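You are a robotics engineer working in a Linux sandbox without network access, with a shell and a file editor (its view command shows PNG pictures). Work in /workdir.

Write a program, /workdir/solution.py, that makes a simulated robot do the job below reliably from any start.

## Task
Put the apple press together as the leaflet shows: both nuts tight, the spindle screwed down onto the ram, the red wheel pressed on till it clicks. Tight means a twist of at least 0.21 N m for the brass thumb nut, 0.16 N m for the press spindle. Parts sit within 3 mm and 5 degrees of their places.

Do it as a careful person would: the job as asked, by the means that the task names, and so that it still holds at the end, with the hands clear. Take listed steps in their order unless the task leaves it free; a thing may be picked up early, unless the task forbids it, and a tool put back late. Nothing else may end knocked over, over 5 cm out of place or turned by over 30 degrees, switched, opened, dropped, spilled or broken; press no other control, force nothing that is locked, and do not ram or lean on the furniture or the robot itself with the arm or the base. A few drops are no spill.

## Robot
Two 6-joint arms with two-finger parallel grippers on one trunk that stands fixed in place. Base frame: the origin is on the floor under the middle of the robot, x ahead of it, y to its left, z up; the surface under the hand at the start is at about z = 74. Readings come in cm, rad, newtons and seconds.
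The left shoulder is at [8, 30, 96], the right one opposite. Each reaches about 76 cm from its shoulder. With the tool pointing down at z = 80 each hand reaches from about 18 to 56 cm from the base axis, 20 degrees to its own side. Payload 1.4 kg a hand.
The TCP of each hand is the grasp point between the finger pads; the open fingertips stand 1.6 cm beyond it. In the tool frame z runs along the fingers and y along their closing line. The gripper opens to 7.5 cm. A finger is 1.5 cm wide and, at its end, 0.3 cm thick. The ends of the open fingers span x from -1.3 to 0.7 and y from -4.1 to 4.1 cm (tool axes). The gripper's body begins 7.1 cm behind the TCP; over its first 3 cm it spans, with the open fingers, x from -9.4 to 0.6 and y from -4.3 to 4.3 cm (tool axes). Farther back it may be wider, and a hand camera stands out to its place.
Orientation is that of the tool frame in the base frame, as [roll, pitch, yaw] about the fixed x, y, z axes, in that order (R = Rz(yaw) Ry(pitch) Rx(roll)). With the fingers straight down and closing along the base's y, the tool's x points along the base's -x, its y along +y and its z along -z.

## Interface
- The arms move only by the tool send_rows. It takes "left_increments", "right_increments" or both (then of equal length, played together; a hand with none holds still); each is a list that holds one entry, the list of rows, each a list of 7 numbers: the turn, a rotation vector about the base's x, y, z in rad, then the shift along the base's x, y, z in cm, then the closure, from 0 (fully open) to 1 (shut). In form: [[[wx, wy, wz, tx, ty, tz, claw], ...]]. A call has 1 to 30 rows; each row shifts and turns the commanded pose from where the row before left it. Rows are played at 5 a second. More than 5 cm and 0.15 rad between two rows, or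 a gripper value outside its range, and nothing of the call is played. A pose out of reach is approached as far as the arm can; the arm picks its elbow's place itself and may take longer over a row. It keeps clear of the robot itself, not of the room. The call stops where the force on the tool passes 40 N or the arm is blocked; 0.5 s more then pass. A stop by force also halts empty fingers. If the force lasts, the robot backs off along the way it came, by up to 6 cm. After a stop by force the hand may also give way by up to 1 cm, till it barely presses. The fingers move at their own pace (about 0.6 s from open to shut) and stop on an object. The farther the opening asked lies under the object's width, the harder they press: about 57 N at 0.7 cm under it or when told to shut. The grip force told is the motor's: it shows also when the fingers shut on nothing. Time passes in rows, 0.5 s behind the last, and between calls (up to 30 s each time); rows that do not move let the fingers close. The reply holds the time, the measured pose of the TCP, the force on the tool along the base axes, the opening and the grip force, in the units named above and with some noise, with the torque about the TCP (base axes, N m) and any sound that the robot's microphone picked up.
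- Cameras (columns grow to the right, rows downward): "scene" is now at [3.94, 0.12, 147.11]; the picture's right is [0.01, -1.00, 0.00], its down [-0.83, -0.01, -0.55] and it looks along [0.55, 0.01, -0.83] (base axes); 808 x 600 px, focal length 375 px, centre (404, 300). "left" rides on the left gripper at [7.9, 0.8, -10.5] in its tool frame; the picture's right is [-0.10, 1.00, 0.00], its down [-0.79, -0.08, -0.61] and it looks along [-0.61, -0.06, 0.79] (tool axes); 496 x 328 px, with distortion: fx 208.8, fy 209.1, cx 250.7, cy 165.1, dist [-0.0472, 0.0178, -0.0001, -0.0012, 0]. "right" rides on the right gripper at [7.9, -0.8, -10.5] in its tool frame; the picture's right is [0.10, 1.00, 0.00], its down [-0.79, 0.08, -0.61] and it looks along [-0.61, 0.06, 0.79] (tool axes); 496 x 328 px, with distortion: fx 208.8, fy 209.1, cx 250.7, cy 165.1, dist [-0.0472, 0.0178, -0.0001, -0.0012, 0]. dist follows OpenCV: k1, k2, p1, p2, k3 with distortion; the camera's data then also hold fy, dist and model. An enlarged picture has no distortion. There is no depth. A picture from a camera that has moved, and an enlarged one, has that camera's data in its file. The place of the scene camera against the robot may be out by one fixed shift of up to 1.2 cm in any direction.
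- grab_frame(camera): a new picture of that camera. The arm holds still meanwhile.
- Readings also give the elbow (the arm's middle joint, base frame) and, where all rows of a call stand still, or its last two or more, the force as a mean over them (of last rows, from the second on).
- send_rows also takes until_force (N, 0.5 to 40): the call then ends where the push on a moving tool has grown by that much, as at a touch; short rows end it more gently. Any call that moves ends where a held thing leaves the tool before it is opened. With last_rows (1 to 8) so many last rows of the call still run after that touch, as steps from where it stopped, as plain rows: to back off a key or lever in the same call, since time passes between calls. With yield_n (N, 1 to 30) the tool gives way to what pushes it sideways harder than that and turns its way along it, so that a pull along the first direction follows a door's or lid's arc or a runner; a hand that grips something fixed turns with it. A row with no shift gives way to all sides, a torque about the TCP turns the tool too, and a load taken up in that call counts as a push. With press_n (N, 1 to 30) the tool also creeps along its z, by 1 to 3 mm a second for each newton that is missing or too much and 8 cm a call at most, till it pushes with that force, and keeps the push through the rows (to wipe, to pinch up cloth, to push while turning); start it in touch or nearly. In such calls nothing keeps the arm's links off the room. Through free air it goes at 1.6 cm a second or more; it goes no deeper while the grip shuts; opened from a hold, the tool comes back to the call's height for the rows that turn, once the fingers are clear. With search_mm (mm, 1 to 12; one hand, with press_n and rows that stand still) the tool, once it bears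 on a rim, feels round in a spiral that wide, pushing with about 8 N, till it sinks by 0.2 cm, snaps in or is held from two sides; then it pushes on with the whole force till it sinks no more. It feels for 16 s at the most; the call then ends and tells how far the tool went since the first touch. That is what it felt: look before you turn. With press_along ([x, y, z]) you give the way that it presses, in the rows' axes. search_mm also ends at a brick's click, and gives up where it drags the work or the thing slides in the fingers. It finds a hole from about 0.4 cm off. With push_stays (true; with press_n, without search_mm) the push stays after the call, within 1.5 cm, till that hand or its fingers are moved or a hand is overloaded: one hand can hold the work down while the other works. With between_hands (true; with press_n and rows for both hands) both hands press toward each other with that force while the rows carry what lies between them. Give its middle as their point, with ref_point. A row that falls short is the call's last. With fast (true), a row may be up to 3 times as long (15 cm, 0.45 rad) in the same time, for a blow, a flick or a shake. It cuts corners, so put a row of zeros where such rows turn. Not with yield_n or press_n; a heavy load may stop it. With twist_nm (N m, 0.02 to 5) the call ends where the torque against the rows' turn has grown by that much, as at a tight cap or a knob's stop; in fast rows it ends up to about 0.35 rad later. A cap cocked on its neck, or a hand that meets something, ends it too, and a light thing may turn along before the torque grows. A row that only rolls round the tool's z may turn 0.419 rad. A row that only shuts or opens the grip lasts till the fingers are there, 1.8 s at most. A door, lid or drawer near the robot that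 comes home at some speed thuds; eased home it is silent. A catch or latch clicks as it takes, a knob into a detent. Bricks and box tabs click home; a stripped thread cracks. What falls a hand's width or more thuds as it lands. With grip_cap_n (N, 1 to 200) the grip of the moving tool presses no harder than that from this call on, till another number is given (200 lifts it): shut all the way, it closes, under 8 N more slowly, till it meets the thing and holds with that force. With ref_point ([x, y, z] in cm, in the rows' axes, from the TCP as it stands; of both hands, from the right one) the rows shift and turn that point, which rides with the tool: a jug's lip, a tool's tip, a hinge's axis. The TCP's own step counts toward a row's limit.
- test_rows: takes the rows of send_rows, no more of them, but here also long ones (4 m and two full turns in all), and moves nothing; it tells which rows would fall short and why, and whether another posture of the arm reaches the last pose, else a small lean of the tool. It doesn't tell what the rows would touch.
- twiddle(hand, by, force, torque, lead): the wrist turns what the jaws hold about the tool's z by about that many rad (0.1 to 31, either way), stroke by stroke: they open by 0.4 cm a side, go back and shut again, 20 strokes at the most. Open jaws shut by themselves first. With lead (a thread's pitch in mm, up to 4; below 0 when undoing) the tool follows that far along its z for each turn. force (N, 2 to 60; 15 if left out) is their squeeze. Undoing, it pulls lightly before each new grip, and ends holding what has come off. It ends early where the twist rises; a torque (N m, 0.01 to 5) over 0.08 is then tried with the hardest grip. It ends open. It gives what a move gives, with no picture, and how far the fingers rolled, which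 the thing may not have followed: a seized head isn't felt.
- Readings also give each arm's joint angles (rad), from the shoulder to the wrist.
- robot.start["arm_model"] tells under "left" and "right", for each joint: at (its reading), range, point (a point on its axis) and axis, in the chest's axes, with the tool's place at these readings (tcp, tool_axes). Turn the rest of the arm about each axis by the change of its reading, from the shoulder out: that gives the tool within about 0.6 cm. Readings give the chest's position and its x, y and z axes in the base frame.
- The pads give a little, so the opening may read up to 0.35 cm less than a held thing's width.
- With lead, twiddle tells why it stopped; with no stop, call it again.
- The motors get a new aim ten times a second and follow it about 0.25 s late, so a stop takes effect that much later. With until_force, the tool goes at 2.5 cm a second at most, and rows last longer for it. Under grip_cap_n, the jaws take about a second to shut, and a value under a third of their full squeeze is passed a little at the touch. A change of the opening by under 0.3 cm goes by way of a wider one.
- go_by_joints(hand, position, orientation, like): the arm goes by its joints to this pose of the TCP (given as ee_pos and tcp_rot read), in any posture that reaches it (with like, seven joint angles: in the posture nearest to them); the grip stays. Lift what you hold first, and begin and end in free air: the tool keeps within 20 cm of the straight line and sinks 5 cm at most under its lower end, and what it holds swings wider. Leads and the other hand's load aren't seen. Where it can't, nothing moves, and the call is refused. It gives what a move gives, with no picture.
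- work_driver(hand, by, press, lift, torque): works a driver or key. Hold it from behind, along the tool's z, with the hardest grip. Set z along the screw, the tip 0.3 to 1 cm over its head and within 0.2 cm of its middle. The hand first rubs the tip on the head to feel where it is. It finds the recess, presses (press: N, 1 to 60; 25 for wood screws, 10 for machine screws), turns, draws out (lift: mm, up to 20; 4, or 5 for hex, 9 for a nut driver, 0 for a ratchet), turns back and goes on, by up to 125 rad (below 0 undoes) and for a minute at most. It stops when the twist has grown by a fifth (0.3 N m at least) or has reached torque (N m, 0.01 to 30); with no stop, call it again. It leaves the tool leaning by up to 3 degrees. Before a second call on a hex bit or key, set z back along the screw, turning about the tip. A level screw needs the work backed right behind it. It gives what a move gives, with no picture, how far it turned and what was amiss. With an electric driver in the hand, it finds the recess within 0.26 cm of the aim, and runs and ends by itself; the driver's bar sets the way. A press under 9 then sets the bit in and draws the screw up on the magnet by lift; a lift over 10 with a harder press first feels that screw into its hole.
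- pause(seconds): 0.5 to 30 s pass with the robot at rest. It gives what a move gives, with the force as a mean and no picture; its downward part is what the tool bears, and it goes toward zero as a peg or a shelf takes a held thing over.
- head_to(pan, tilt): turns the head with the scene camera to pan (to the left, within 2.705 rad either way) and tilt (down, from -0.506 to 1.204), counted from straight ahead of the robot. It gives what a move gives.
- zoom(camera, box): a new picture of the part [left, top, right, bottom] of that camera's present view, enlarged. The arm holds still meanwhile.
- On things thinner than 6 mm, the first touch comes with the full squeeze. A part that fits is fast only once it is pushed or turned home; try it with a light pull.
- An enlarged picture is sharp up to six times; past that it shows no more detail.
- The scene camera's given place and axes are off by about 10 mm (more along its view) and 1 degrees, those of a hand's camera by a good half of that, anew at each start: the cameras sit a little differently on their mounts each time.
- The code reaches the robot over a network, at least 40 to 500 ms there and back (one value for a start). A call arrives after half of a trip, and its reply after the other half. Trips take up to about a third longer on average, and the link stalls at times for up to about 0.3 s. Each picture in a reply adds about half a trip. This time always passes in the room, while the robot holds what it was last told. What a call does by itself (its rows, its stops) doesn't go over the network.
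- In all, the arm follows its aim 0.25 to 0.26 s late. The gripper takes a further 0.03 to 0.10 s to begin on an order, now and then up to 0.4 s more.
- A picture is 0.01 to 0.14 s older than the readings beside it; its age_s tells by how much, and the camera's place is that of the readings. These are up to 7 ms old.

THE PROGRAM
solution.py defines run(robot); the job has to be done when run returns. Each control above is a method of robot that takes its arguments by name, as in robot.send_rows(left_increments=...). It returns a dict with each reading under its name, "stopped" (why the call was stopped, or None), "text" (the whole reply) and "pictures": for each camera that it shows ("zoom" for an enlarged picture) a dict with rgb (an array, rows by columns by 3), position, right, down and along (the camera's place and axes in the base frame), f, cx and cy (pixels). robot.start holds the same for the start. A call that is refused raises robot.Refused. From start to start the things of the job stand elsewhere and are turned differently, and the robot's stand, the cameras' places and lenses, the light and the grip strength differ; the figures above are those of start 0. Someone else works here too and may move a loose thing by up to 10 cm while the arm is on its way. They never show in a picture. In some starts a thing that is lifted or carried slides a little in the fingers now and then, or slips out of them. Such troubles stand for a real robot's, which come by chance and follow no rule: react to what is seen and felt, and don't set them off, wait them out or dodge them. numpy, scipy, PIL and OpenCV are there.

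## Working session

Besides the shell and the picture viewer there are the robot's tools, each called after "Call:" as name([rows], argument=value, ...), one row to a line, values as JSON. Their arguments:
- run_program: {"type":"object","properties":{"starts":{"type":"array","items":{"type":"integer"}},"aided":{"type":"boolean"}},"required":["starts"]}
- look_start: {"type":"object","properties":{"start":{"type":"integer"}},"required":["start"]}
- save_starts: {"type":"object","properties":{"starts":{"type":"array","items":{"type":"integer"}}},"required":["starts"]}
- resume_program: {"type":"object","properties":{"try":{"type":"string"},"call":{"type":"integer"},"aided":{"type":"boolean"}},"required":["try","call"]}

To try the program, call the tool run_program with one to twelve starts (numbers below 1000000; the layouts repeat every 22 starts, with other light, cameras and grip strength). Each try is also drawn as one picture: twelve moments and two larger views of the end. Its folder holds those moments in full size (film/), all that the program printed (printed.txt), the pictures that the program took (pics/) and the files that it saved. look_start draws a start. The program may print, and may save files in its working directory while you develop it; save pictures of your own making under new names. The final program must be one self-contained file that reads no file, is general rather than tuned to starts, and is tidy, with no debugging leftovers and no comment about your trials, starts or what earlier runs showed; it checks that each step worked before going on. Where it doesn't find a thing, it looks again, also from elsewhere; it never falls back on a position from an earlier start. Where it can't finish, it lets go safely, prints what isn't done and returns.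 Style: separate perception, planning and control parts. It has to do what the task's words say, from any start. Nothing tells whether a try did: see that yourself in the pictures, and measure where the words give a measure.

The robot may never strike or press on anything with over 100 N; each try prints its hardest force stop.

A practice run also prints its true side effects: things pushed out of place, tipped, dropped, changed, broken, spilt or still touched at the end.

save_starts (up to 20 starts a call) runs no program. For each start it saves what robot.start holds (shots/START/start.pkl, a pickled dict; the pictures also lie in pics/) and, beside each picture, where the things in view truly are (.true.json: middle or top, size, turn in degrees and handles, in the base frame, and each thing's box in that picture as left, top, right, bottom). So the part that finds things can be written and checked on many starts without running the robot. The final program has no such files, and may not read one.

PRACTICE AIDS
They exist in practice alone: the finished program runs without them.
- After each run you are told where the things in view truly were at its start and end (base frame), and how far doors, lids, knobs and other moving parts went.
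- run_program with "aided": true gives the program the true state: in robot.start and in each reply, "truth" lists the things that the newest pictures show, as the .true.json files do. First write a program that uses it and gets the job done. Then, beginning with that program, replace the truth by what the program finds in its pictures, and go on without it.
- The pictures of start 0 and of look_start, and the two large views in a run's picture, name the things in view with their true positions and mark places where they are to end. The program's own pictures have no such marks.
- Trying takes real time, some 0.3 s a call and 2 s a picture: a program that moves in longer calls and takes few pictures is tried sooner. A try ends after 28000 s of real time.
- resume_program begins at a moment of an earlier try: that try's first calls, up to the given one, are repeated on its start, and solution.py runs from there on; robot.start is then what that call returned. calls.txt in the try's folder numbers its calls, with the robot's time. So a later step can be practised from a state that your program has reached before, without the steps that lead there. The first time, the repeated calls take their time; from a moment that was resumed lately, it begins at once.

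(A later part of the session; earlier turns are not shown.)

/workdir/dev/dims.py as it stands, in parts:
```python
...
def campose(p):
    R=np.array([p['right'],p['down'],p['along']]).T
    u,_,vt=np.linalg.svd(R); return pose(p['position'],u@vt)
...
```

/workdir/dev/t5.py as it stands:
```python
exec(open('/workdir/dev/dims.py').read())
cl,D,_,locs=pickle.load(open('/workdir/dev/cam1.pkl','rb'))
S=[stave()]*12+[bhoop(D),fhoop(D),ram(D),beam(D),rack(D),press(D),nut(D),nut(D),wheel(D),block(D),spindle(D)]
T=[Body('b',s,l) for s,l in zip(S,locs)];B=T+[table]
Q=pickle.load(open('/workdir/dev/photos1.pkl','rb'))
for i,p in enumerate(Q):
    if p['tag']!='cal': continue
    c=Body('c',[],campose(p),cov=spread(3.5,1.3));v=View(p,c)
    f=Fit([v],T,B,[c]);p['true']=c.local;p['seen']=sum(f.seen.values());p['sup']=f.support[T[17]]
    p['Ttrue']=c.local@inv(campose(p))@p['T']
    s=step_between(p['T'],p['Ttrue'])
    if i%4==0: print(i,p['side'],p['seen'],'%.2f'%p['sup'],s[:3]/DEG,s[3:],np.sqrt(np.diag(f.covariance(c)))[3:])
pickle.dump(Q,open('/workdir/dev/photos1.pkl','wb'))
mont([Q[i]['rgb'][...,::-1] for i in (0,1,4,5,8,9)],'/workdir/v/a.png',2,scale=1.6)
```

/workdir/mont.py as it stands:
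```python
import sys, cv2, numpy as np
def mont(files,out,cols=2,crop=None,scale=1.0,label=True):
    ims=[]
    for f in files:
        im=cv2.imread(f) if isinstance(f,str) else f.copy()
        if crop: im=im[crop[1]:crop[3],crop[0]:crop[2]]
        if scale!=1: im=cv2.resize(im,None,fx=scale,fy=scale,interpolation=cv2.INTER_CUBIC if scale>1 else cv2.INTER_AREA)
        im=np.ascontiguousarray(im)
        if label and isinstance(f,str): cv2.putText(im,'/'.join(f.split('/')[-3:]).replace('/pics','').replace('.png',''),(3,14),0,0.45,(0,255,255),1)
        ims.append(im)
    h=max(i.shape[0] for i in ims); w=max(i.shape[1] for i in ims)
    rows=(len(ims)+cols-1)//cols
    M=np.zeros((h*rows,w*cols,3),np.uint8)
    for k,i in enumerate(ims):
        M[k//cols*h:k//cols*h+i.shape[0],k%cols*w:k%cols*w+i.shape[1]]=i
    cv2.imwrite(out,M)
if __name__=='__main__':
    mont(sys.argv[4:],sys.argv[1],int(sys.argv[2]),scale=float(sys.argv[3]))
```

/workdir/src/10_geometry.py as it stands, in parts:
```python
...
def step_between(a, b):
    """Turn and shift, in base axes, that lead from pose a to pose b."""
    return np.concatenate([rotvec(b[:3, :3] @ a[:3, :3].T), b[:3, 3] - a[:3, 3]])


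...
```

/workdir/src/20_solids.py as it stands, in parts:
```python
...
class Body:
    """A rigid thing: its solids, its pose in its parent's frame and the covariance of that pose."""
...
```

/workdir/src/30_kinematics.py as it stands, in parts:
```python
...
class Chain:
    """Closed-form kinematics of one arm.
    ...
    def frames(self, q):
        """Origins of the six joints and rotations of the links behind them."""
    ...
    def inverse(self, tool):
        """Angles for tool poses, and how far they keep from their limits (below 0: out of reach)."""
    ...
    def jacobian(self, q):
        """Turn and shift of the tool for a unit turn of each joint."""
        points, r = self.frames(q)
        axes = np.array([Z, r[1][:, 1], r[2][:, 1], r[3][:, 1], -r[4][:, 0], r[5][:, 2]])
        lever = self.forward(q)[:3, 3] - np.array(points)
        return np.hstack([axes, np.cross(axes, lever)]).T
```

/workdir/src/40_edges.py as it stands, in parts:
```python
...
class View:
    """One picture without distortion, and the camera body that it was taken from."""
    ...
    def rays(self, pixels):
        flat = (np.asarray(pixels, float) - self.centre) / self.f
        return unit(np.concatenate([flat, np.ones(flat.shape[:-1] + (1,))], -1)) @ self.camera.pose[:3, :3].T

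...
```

```bash
cd /workdir; d=$(ls -d runs/* | tail -1); cp $d/photos.pkl dev/photos1.pkl && python3 dev/t5.py
```

```text
12 left 340 0.88 [-0.123  3.696 -0.178] [ 0.454 -0.117 -1.249] [0.102 0.112 0.062]
16 left 449 0.87 [-0.346  3.428 -0.223] [ 0.484 -0.923 -1.18 ] [0.055 0.055 0.081]
20 left 544 0.87 [ 2.71   2.445 -0.089] [ 0.44  -0.245 -1.54 ] [0.152 0.127 0.122]
24 left 453 0.93 [ 0.575  3.765 -0.35 ] [ 0.454 -0.289 -1.415] [0.083 0.056 0.086]
28 left 565 0.85 [ 2.887  2.864 -0.306] [ 0.838  0.024 -2.02 ] [0.058 0.06  0.078]
32 left 701 0.87 [-0.341  3.162 -0.442] [ 0.588 -0.731 -0.724] [0.074 0.058 0.081]
36 left 355 0.88 [ 3.394  3.055 -0.692] [ 0.784  0.731 -1.455] [0.083 0.098 0.087]
40 left 666 0.87 [ 1.927  3.404 -0.483] [ 0.342 -0.13  -1.62 ] [0.068 0.048 0.065]
44 left 581 0.87 [ 3.402  2.354 -0.321] [ 0.486  0.822 -1.322] [0.069 0.045 0.065]
48 left 393 0.85 [ 2.866  2.617 -0.556] [ 0.303  0.139 -1.552] [0.121 0.095 0.157]
60 right 134 0.98 [-0.67   0.337  1.679] [0.964 0.968 0.079] [0.098 0.159 0.095]
64 right 606 0.66 [-4.194  3.134  2.291] [ 1.037  0.34  -1.941] [0.081 0.06  0.039]
68 right 475 0.85 [-4.231  0.194  1.261] [ 1.284 -0.432 -2.249] [0.072 0.068 0.077]
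72 right 431 0.89 [-0.889  0.124  1.693] [ 1.912  0.291 -1.387] [0.087 0.065 0.081]
76 right 475 0.91 [-2.964  2.645  3.155] [ 1.736 -0.532 -0.98 ] [0.071 0.052 0.069]
80 right 568 0.53 [-1.593  1.695  3.151] [ 1.426 -0.359 -1.267] [0.059 0.074 0.095]
84 right 408 0.89 [-1.947  1.352  2.816] [ 0.493 -1.166 -2.364] [0.093 0.074 0.058]
88 right 510 0.85 [-2.358  2.593  3.224] [ 1.11   0.728 -1.07 ] [0.134 0.096 0.105]
92 right 432 0.84 [-2.576  0.582  2.471] [ 0.673 -0.503 -2.783] [0.101 0.115 0.055]
96 right 534 0.89 [-2.72   2.105  3.187] [ 0.48  -1.831 -2.187] [0.057 0.053 0.052]
```

```bash
cd /workdir; cat > dev/t6.py <<'EOF'
exec(open('/workdir/dev/dims.py').read())
Q=pickle.load(open('/workdir/dev/photos1.pkl','rb'))
s=pickle.load(open('/workdir/shots/0/start.pkl','rb'))
def torques(ch,q):
    pts,r=ch.frames(q)
    axes=np.array([Z, r[1][:, 1], r[2][:, 1], r[3][:, 1], -r[4][:, 0], r[5][:, 2]])
    masses=[(1,1.4,(pts[1]+pts[2])/2),(2,1.0,(pts[2]+pts[3])/2),(3,.45,pts[3]+5*r[3][:,2]-3*r[3][:,0]),(4,.4,pts[4]+2*r[4][:,2]),(5,.7,pts[5]+8*r[5][:,2])]
    t=np.zeros(6)
    for j,m,p in masses:
        for i in range(j+1): t[i]+=axes[i]@np.cross(p-pts[i],-Z*9.81*m)/100
    return t
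for side in ('left','right'):
    ch=Chain(s['arm_model'][side],np.array([0,0,96.]))
    C=[p for p in Q if p['tag']=='cal' and p['side']==side and p['sup']>.75 and p['seen']>250]
    def feats(p,use):
        q=ch.inverse(p['T'])[0];J=ch.jacobian(q);t=torques(ch,q);e=ch.inverse(p['cmd'])[0]-q
        R=p['T'][:3,:3];F=[];sig=[]
        F+=list(J.T);sig+=[.05]*6
        for a in np.eye(3): F.append(np.r_[0,0,0,a]);sig.append(.3)
        for a in np.eye(3): F.append(np.r_[0,0,0,R@a]);sig.append(.5)
        for a in np.eye(3): F.append(np.r_[R@a,0,0,0]);sig.append(.01)
        if 'c' in use: F+=list((J*t).T[1:5]);sig+=[.02]*4
        if 's' in use: F+=list((J*np.tanh(t/.1)).T[1:5]);sig+=[.02]*4
        if 'e' in use: F+=list((J*np.tanh(e/.004)).T);sig+=[.01]*6
        if 'q' in use: F+=list((J*q).T);sig+=[.02]*6
        if 'h' in use: F+=list((J*np.sin(2*q)).T)+list((J*np.cos(2*q)).T);sig+=[.01]*12
        if 'b' in use:
            for a in (X,Y): F.append(np.r_[a,np.cross(a,p['T'][:3,3]-ch.origin)]);sig.append(.01)
        return np.array(F).T,np.array(sig)
    for use in ('','c','ce','cq','cs','cb','ch','ceq','ceqsbh'):
        A=[];b=[];w=np.r_[[1/.003]*3,[1/.08]*3]
        for p in C:
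            F,sig=feats(p,use);A.append(F*w[:,None]);b.append(step_between(p['T'],p['Ttrue'])*w)
        A=np.array(A);b=np.array(b)
        def fit(m): 
            a=A[m].reshape(-1,A.shape[2]);return np.linalg.solve(a.T@a+np.diag(1/sig**2),a.T@b[m].ravel())
        x=fit(np.ones(len(C),bool))
        r=np.array([(b[i]-A[i]@fit(np.arange(len(C))!=i))/w for i in range(len(C))]);rms=np.sqrt((r**2).mean(0))
        print(side,len(C),use,rms[:3]/DEG,rms[3:])
        if use in('ce','ceq'): print('   off',x[:6]/DEG,'base',x[6:9],'tool',x[9:12],x[12:15]/DEG,'\n   rest',x[15:]/DEG)
    E=np.array([ch.inverse(p['cmd'])[0]-ch.inverse(p['T'])[0] for p in C]);Tq=np.array([torques(ch,ch.inverse(p['T'])[0]) for p in C])
    print('cmd-read mean',E.mean(0)/DEG,'sd',E.std(0)/DEG,'torque',Tq.mean(0),Tq.std(0))
    print((E/DEG)[:8])
EOF
python3 dev/t6.py
```

```text
left 28  [0.306 0.227 0.205] [0.119 0.145 0.161]
left 28 c [0.32  0.182 0.204] [0.098 0.15  0.162]
left 28 ce [0.353 0.19  0.175] [0.094 0.138 0.159]
   off [ 0.033  0.537 -0.59   3.683  0.3    0.791] base [ 1.118 -0.16  -0.222] tool [-0.081  0.041  0.736] [-0.106 -0.067  0.027] 
   rest [ 0.026 -0.027  0.4   -0.002 -0.159 -0.07  -0.015 -0.062 -0.029 -0.092]
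left 28 cq [0.324 0.179 0.224] [0.105 0.155 0.165]
left 28 cs [0.297 0.17  0.214] [0.106 0.149 0.16 ]
left 28 cb [0.133 0.152 0.17 ] [0.07  0.113 0.103]
left 28 ch [0.305 0.167 0.224] [0.107 0.13  0.158]
left 28 ceq [0.356 0.195 0.182] [0.093 0.145 0.162]
   off [ 0.092  0.63  -1.071  3.536  0.337  0.761] base [ 1.226 -0.194 -0.242] tool [-0.087  0.05   0.738] [-0.108 -0.074  0.025] 
   rest [-0.035  0.125  0.4   -0.215 -0.176 -0.065 -0.011 -0.083 -0.03  -0.094  0.232  0.512 -0.102  0.146 -0.052  0.005]
left 28 ceqsbh [0.129 0.144 0.089] [0.066 0.062 0.091]
cmd-read mean [ 0.011  0.003 -0.161 -0.096 -0.07  -0.024] sd [0.264 0.573 0.522 0.527 0.477 0.53 ] torque [ 0.     6.264  5.524  0.918  0.11  -0.   ] [0.    1.774 0.437 0.306 0.221 0.   ]
[[-0.373 -0.457  0.455 -0.592  0.502  0.413]
 [ 0.209  0.747  0.003 -0.057 -0.359  0.402]
 [-0.497  0.861 -1.065  0.419  0.684 -0.708]
 [-0.195 -0.644 -0.706  0.213  0.243  0.47 ]
 [ 0.013 -0.477  0.338 -0.466 -0.578 -1.256]
 [ 0.193  0.592 -0.744 -0.613 -0.489  0.366]
 [-0.331 -0.229  0.048 -0.535  0.389  0.7  ]
 [ 0.018 -0.116 -0.402  0.379 -0.629 -0.217]]
right 22  [0.27  0.226 0.298] [0.113 0.169 0.088]
right 22 c [0.265 0.221 0.305] [0.111 0.168 0.086]
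right 22 ce [0.265 0.2   0.254] [0.106 0.167 0.087]
   off [-0.261  0.19  -1.397  3.221  0.316 -3.546] base [ 0.902  0.15  -0.357] tool [-1.069 -0.497  1.115] [-0.383  0.108 -0.092] 
   rest [ 0.03   0.096  0.252  0.296 -0.173 -0.059  0.006 -0.006 -0.04  -0.095]
right 22 cq [0.268 0.217 0.313] [0.113 0.171 0.091]
right 22 cs [0.245 0.225 0.279] [0.118 0.164 0.084]
right 22 cb [0.258 0.211 0.312] [0.113 0.168 0.087]
right 22 ch [0.242 0.205 0.284] [0.126 0.169 0.08 ]
right 22 ceq [0.275 0.202 0.255] [0.108 0.169 0.093]
   off [-0.227  0.213 -1.44   3.004  0.317 -3.521] base [ 0.881  0.133 -0.325] tool [-1.066 -0.497  1.112] [-0.38   0.104 -0.091] 
   rest [ 0.036  0.102  0.31   0.372 -0.177 -0.058  0.005 -0.014 -0.041 -0.056 -0.058 -0.061  0.012  0.096  0.018 -0.056]
right 22 ceqsbh [0.245 0.189 0.23 ] [0.121 0.174 0.098]
cmd-read mean [-0.022  0.064  0.152 -0.159  0.072  0.009] sd [0.222 0.635 0.561 0.449 0.56  0.461] torque [ 0.     7.528  5.748  1.015 -0.088 -0.   ] [0.    2.008 0.403 0.201 0.186 0.   ]
[[ 0.008  1.184 -0.84   0.524 -0.858  0.497]
 [ 0.441  0.285  0.979 -0.957 -0.921  0.535]
 [-0.124  0.252 -0.407  0.163  0.806 -0.277]
 [ 0.305 -0.575  0.409 -0.345 -0.703 -0.537]
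 [-0.247  0.479 -0.229  0.103 -0.368 -0.494]
 [-0.332 -0.628  0.701 -0.643  0.524  0.271]
 [-0.196  0.493  0.282  0.033  0.502 -0.661]
 [ 0.245 -0.484 -0.435  0.124  0.283  0.491]]
```

View /workdir/v/a.png

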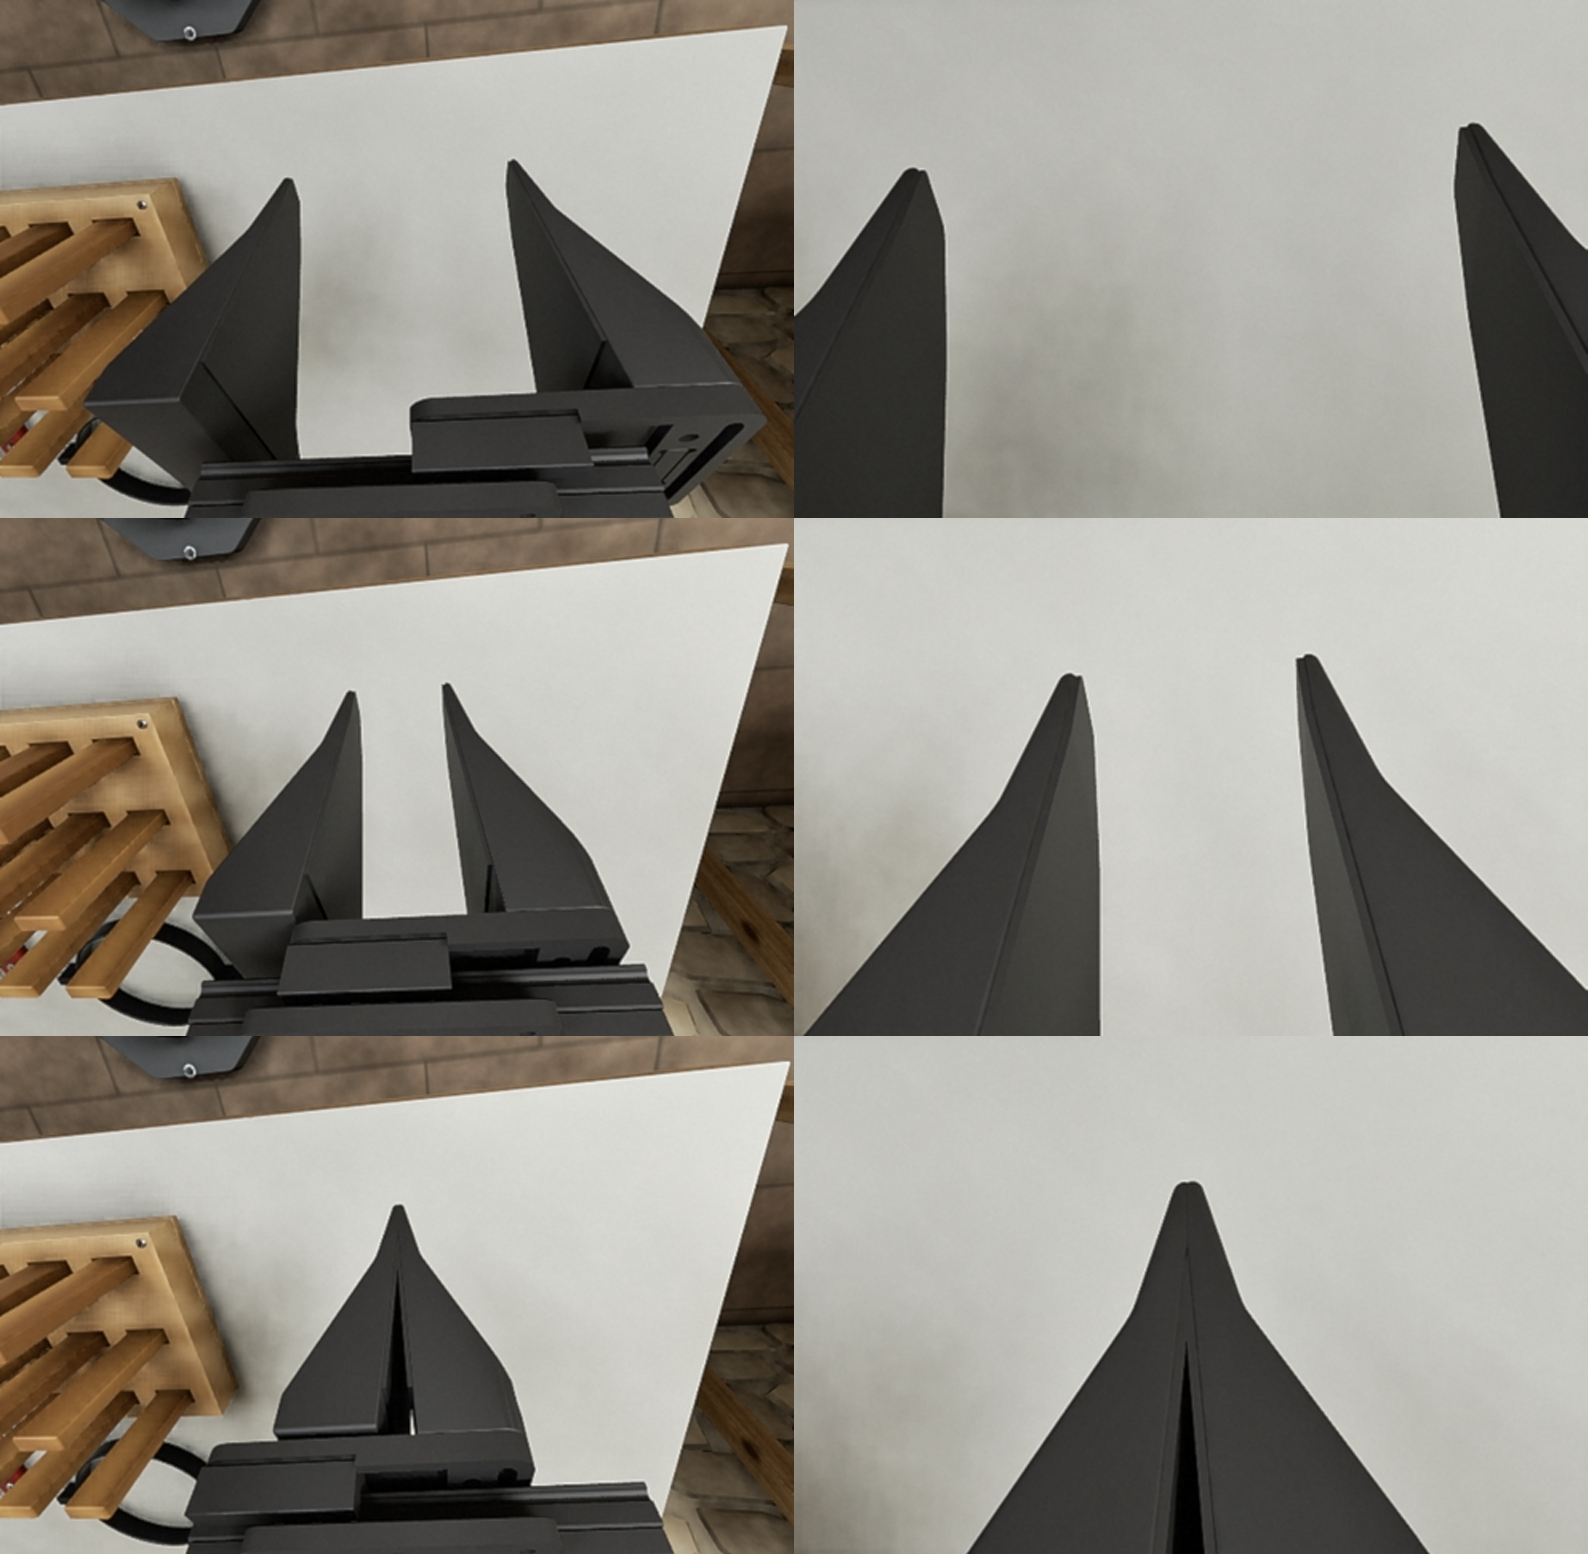

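```bash
cd /workdir; cat > dev/t7.py <<'EOF'
exec(open('/workdir/dev/dims.py').read())
Q=pickle.load(open('/workdir/dev/photos1.pkl','rb'))
def vw(i): return View(Q[i],Body('c',[],inv(Q[i]['T'])@campose(Q[i])))
print([(Q[i]['tag'],Q[i]['w']) for i in range(10)],vw(0).camera.local,vw(50).camera.local)
def tri(obs,s):
    A=np.zeros((3,3));b=np.zeros(3)
    for i,p in obs:
        v=vw(i);k={0:0,1:1,4:2,5:3,8:4,9:5}[i];p=(np.array(p)-(794*(k%2),518*(k//2))+.5)/1.6-.5
        d=v.rays(p);o=v.camera.position-s*Y*Q[i]['w']/2;M=np.eye(3)-np.outer(d,d);A+=M;b+=M@o
    return np.linalg.solve(A,b)
for n,s,o in [('tipL',-1,[(1,(922,170)),(5,(1080,676)),(9,(1187,1183))]),('tipR',1,[(1,(1460,128)),(5,(1297,658)),(9,(1187,1183))]),
 ('tipLo',-1,[(1,(906,170)),(5,(1064,676)),(9,(1175,1186))]),('backL',-1,[(1,(945,233)),(5,(1094,738))]),
 ('kneeL',-1,[(1,(815,292)),(5,(1000,803)),(9,(1136,1313))]),('kneeR',1,[(1,(1575,240)),(5,(1384,780)),(9,(1246,1309))]),
 ('baseoutL',-1,[(0,(85,403)),(4,(193,917)),(8,(274,1430))]),('baseinL',-1,[(0,(181,401)),(4,(295,912)),(8,(378,1428))]),('stepL',-1,[(0,(202,362)),(4,(309,874))]),
 ('knee2R',1,[(0,(683,310)),(4,(583,845)),(8,(510,1378))]),('baseoutR',1,[(0,(738,383)),(4,(613,905)),(8,(523,1429))]),('carL',1,[(0,(413,404)),(4,(292,925)),(8,(212,1447))]),('carB',1,[(0,(412,471)),(4,(277,994)),(8,(186,1519))])]:
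    print(n,tri(o,s))
ims=[Q[i]['rgb'][...,::-1] for i,p in enumerate(Q) if p['tag']=='ext']
mont([(255*(i/255)**.7).astype('uint8') for i in ims],'/workdir/v/a.png',5,scale=.48)
print([i for i,p in enumerate(Q) if p['tag']=='ext'])
EOF
python3 dev/t7.py
```

```text
[('finger', 7.49), ('tip', 7.49), ('finger', 5.31), ('tip', 5.31), ('finger', 3.01), ('tip', 3.01), ('finger', 1.09), ('tip', 1.09), ('finger', 0.0), ('tip', 0.0)] [[ -0.099  -0.787  -0.61    7.957]
 [  0.995  -0.077  -0.062   0.799]
 [  0.001  -0.613   0.79  -10.458]
 [  0.      0.      0.      1.   ]] [[  0.098  -0.787  -0.609   7.862]
 [  0.995   0.079   0.059  -0.802]
 [  0.001  -0.612   0.791 -10.487]
 [  0.      0.      0.      1.   ]]
tipL [0.82  0.009 0.675]
tipR [0.725 0.005 0.801]
tipLo [ 0.928 -0.158  0.512]
backL [-0.337  0.018  0.74 ]
kneeL [ 1.028 -0.566 -2.173]
kneeR [ 0.756  0.73  -1.94 ]
baseoutL [ 0.961 -2.289 -6.958]
baseinL [ 0.988 -0.312 -7.006]
stepL [ 0.935 -0.248 -6.192]
knee2R [ 0.448  2.42  -5.567]
baseoutR [ 0.685  2.38  -7.005]
carL [ 0.868 -3.414 -7.178]
carB [ 0.779 -3.459 -8.232]
[13, 17, 21, 25, 29, 33, 37, 41, 45, 49, 63, 67, 71, 75, 79, 83, 87, 91, 95, 99]
```

View /workdir/v/a.png

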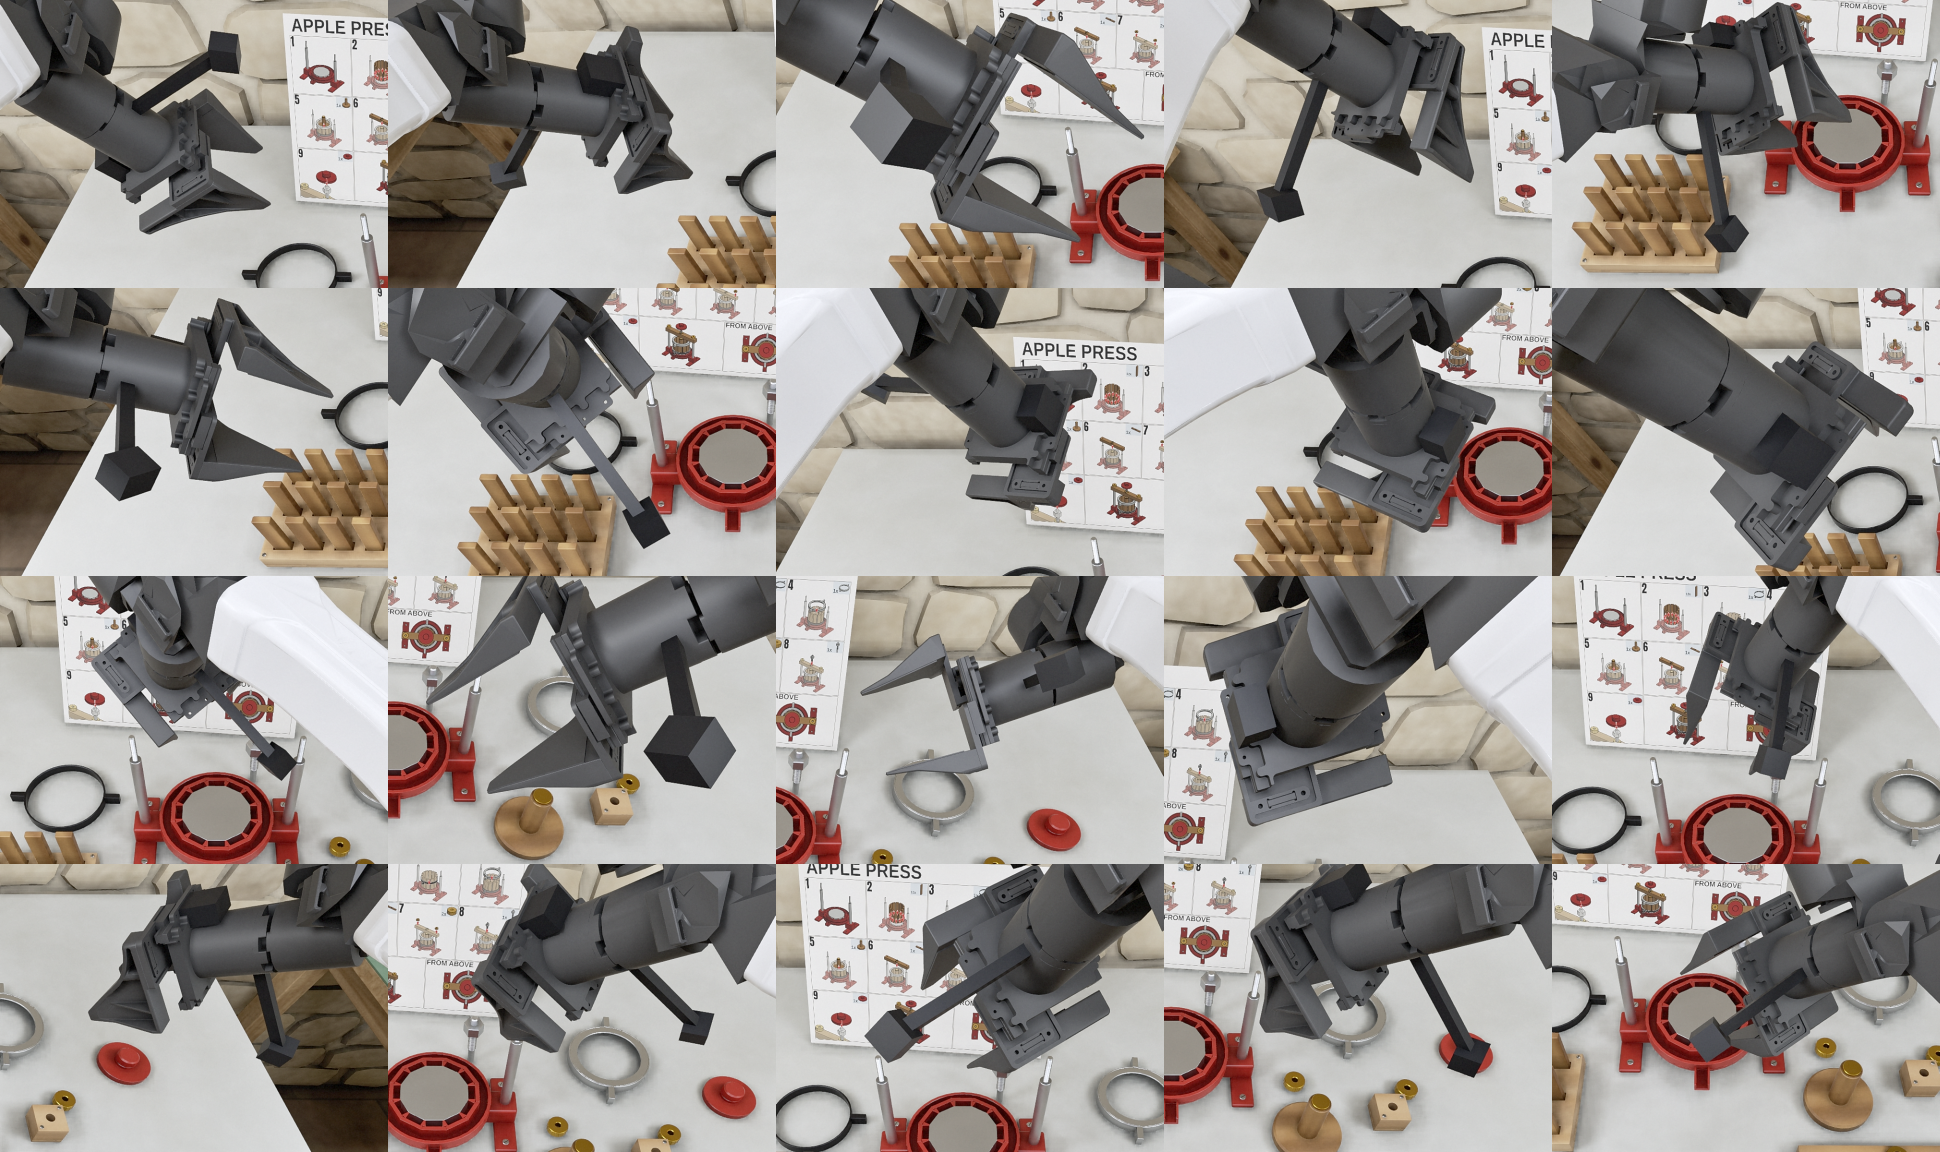

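```bash
cd /workdir && ls -la . src dev runs | head -120 && wc -l src/*.py dev/*.py
```

```text
.:
total 44
drwxr-xr-x  9 agent agent 4096 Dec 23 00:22 .
drwxr-xr-x 22 root  root  4096 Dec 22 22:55 ..
drwxr-xr-x  2 agent agent 4096 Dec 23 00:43 dev
-rw-r--r--  1 agent agent  940 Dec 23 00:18 mont.py
drwxr-xr-x  2 agent agent 4096 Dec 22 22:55 pics
drwxr-xr-x  7 agent agent 4096 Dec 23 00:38 runs
drwxr-xr-x 22 agent agent 4096 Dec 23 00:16 shots
-rw-r--r--  1 agent agent 2214 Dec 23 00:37 solution.py
drwxr-xr-x  2 agent agent 4096 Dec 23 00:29 src
drwxr-xr-x  3 agent agent 4096 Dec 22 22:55 start0
drwxr-xr-x  2 agent agent 4096 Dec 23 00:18 v

dev:
total 107900
drwxr-xr-x 2 agent agent     4096 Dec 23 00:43 .
drwxr-xr-x 9 agent agent     4096 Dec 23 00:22 ..
-rw-r--r-- 1 agent agent     1543 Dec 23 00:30 cam0.pkl
-rw-r--r-- 1 agent agent     7765 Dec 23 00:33 cam1.pkl
-rw-r--r-- 1 agent agent     6471 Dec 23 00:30 dims.py
-rw-r--r-- 1 agent agent     1511 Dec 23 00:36 lib0.py
-rw-r--r-- 1 agent agent 42670574 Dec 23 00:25 photos0.pkl
-rw-r--r-- 1 agent agent 67748482 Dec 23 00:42 photos1.pkl
-rw-r--r-- 1 agent agent      608 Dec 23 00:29 t1.py
-rw-r--r-- 1 agent agent     1354 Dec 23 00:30 t2.py
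-rw-r--r-- 1 agent agent     1998 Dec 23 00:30 t3.py
-rw-r--r-- 1 agent agent     2251 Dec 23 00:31 t4.py
-rw-r--r-- 1 agent agent      871 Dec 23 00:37 t5.py
-rw-r--r-- 1 agent agent     2601 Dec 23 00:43 t6.py
-rw-r--r-- 1 agent agent     1543 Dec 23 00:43 t7.py

runs:
total 28
drwxr-xr-x 7 agent agent 4096 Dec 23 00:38 .
drwxr-xr-x 9 agent agent 4096 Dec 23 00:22 ..
drwxr-xr-x 4 agent agent 4096 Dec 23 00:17 002_start0
drwxr-xr-x 4 agent agent 4096 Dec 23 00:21 003_start0
drwxr-xr-x 4 agent agent 4096 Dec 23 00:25 004_start0
drwxr-xr-x 4 agent agent 4096 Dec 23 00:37 005_start0
drwxr-xr-x 4 agent agent 4096 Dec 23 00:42 006_start0

src:
total 40
drwxr-xr-x 2 agent agent  4096 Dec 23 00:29 .
drwxr-xr-x 9 agent agent  4096 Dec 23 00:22 ..
-rw-r--r-- 1 agent agent  1889 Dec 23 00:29 10_geometry.py
-rw-r--r-- 1 agent agent  6711 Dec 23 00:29 20_solids.py
-rw-r--r-- 1 agent agent  3788 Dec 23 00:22 30_kinematics.py
-rw-r--r-- 1 agent agent 13121 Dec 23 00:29 40_edges.py
   79 src/10_geometry.py
  147 src/20_solids.py
   79 src/30_kinematics.py
  242 src/40_edges.py
   88 dev/dims.py
   32 dev/lib0.py
   11 dev/t1.py
   19 dev/t2.py
   24 dev/t3.py
   29 dev/t4.py
   14 dev/t5.py
   43 dev/t6.py
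   19 dev/t7.py
  826 total
```

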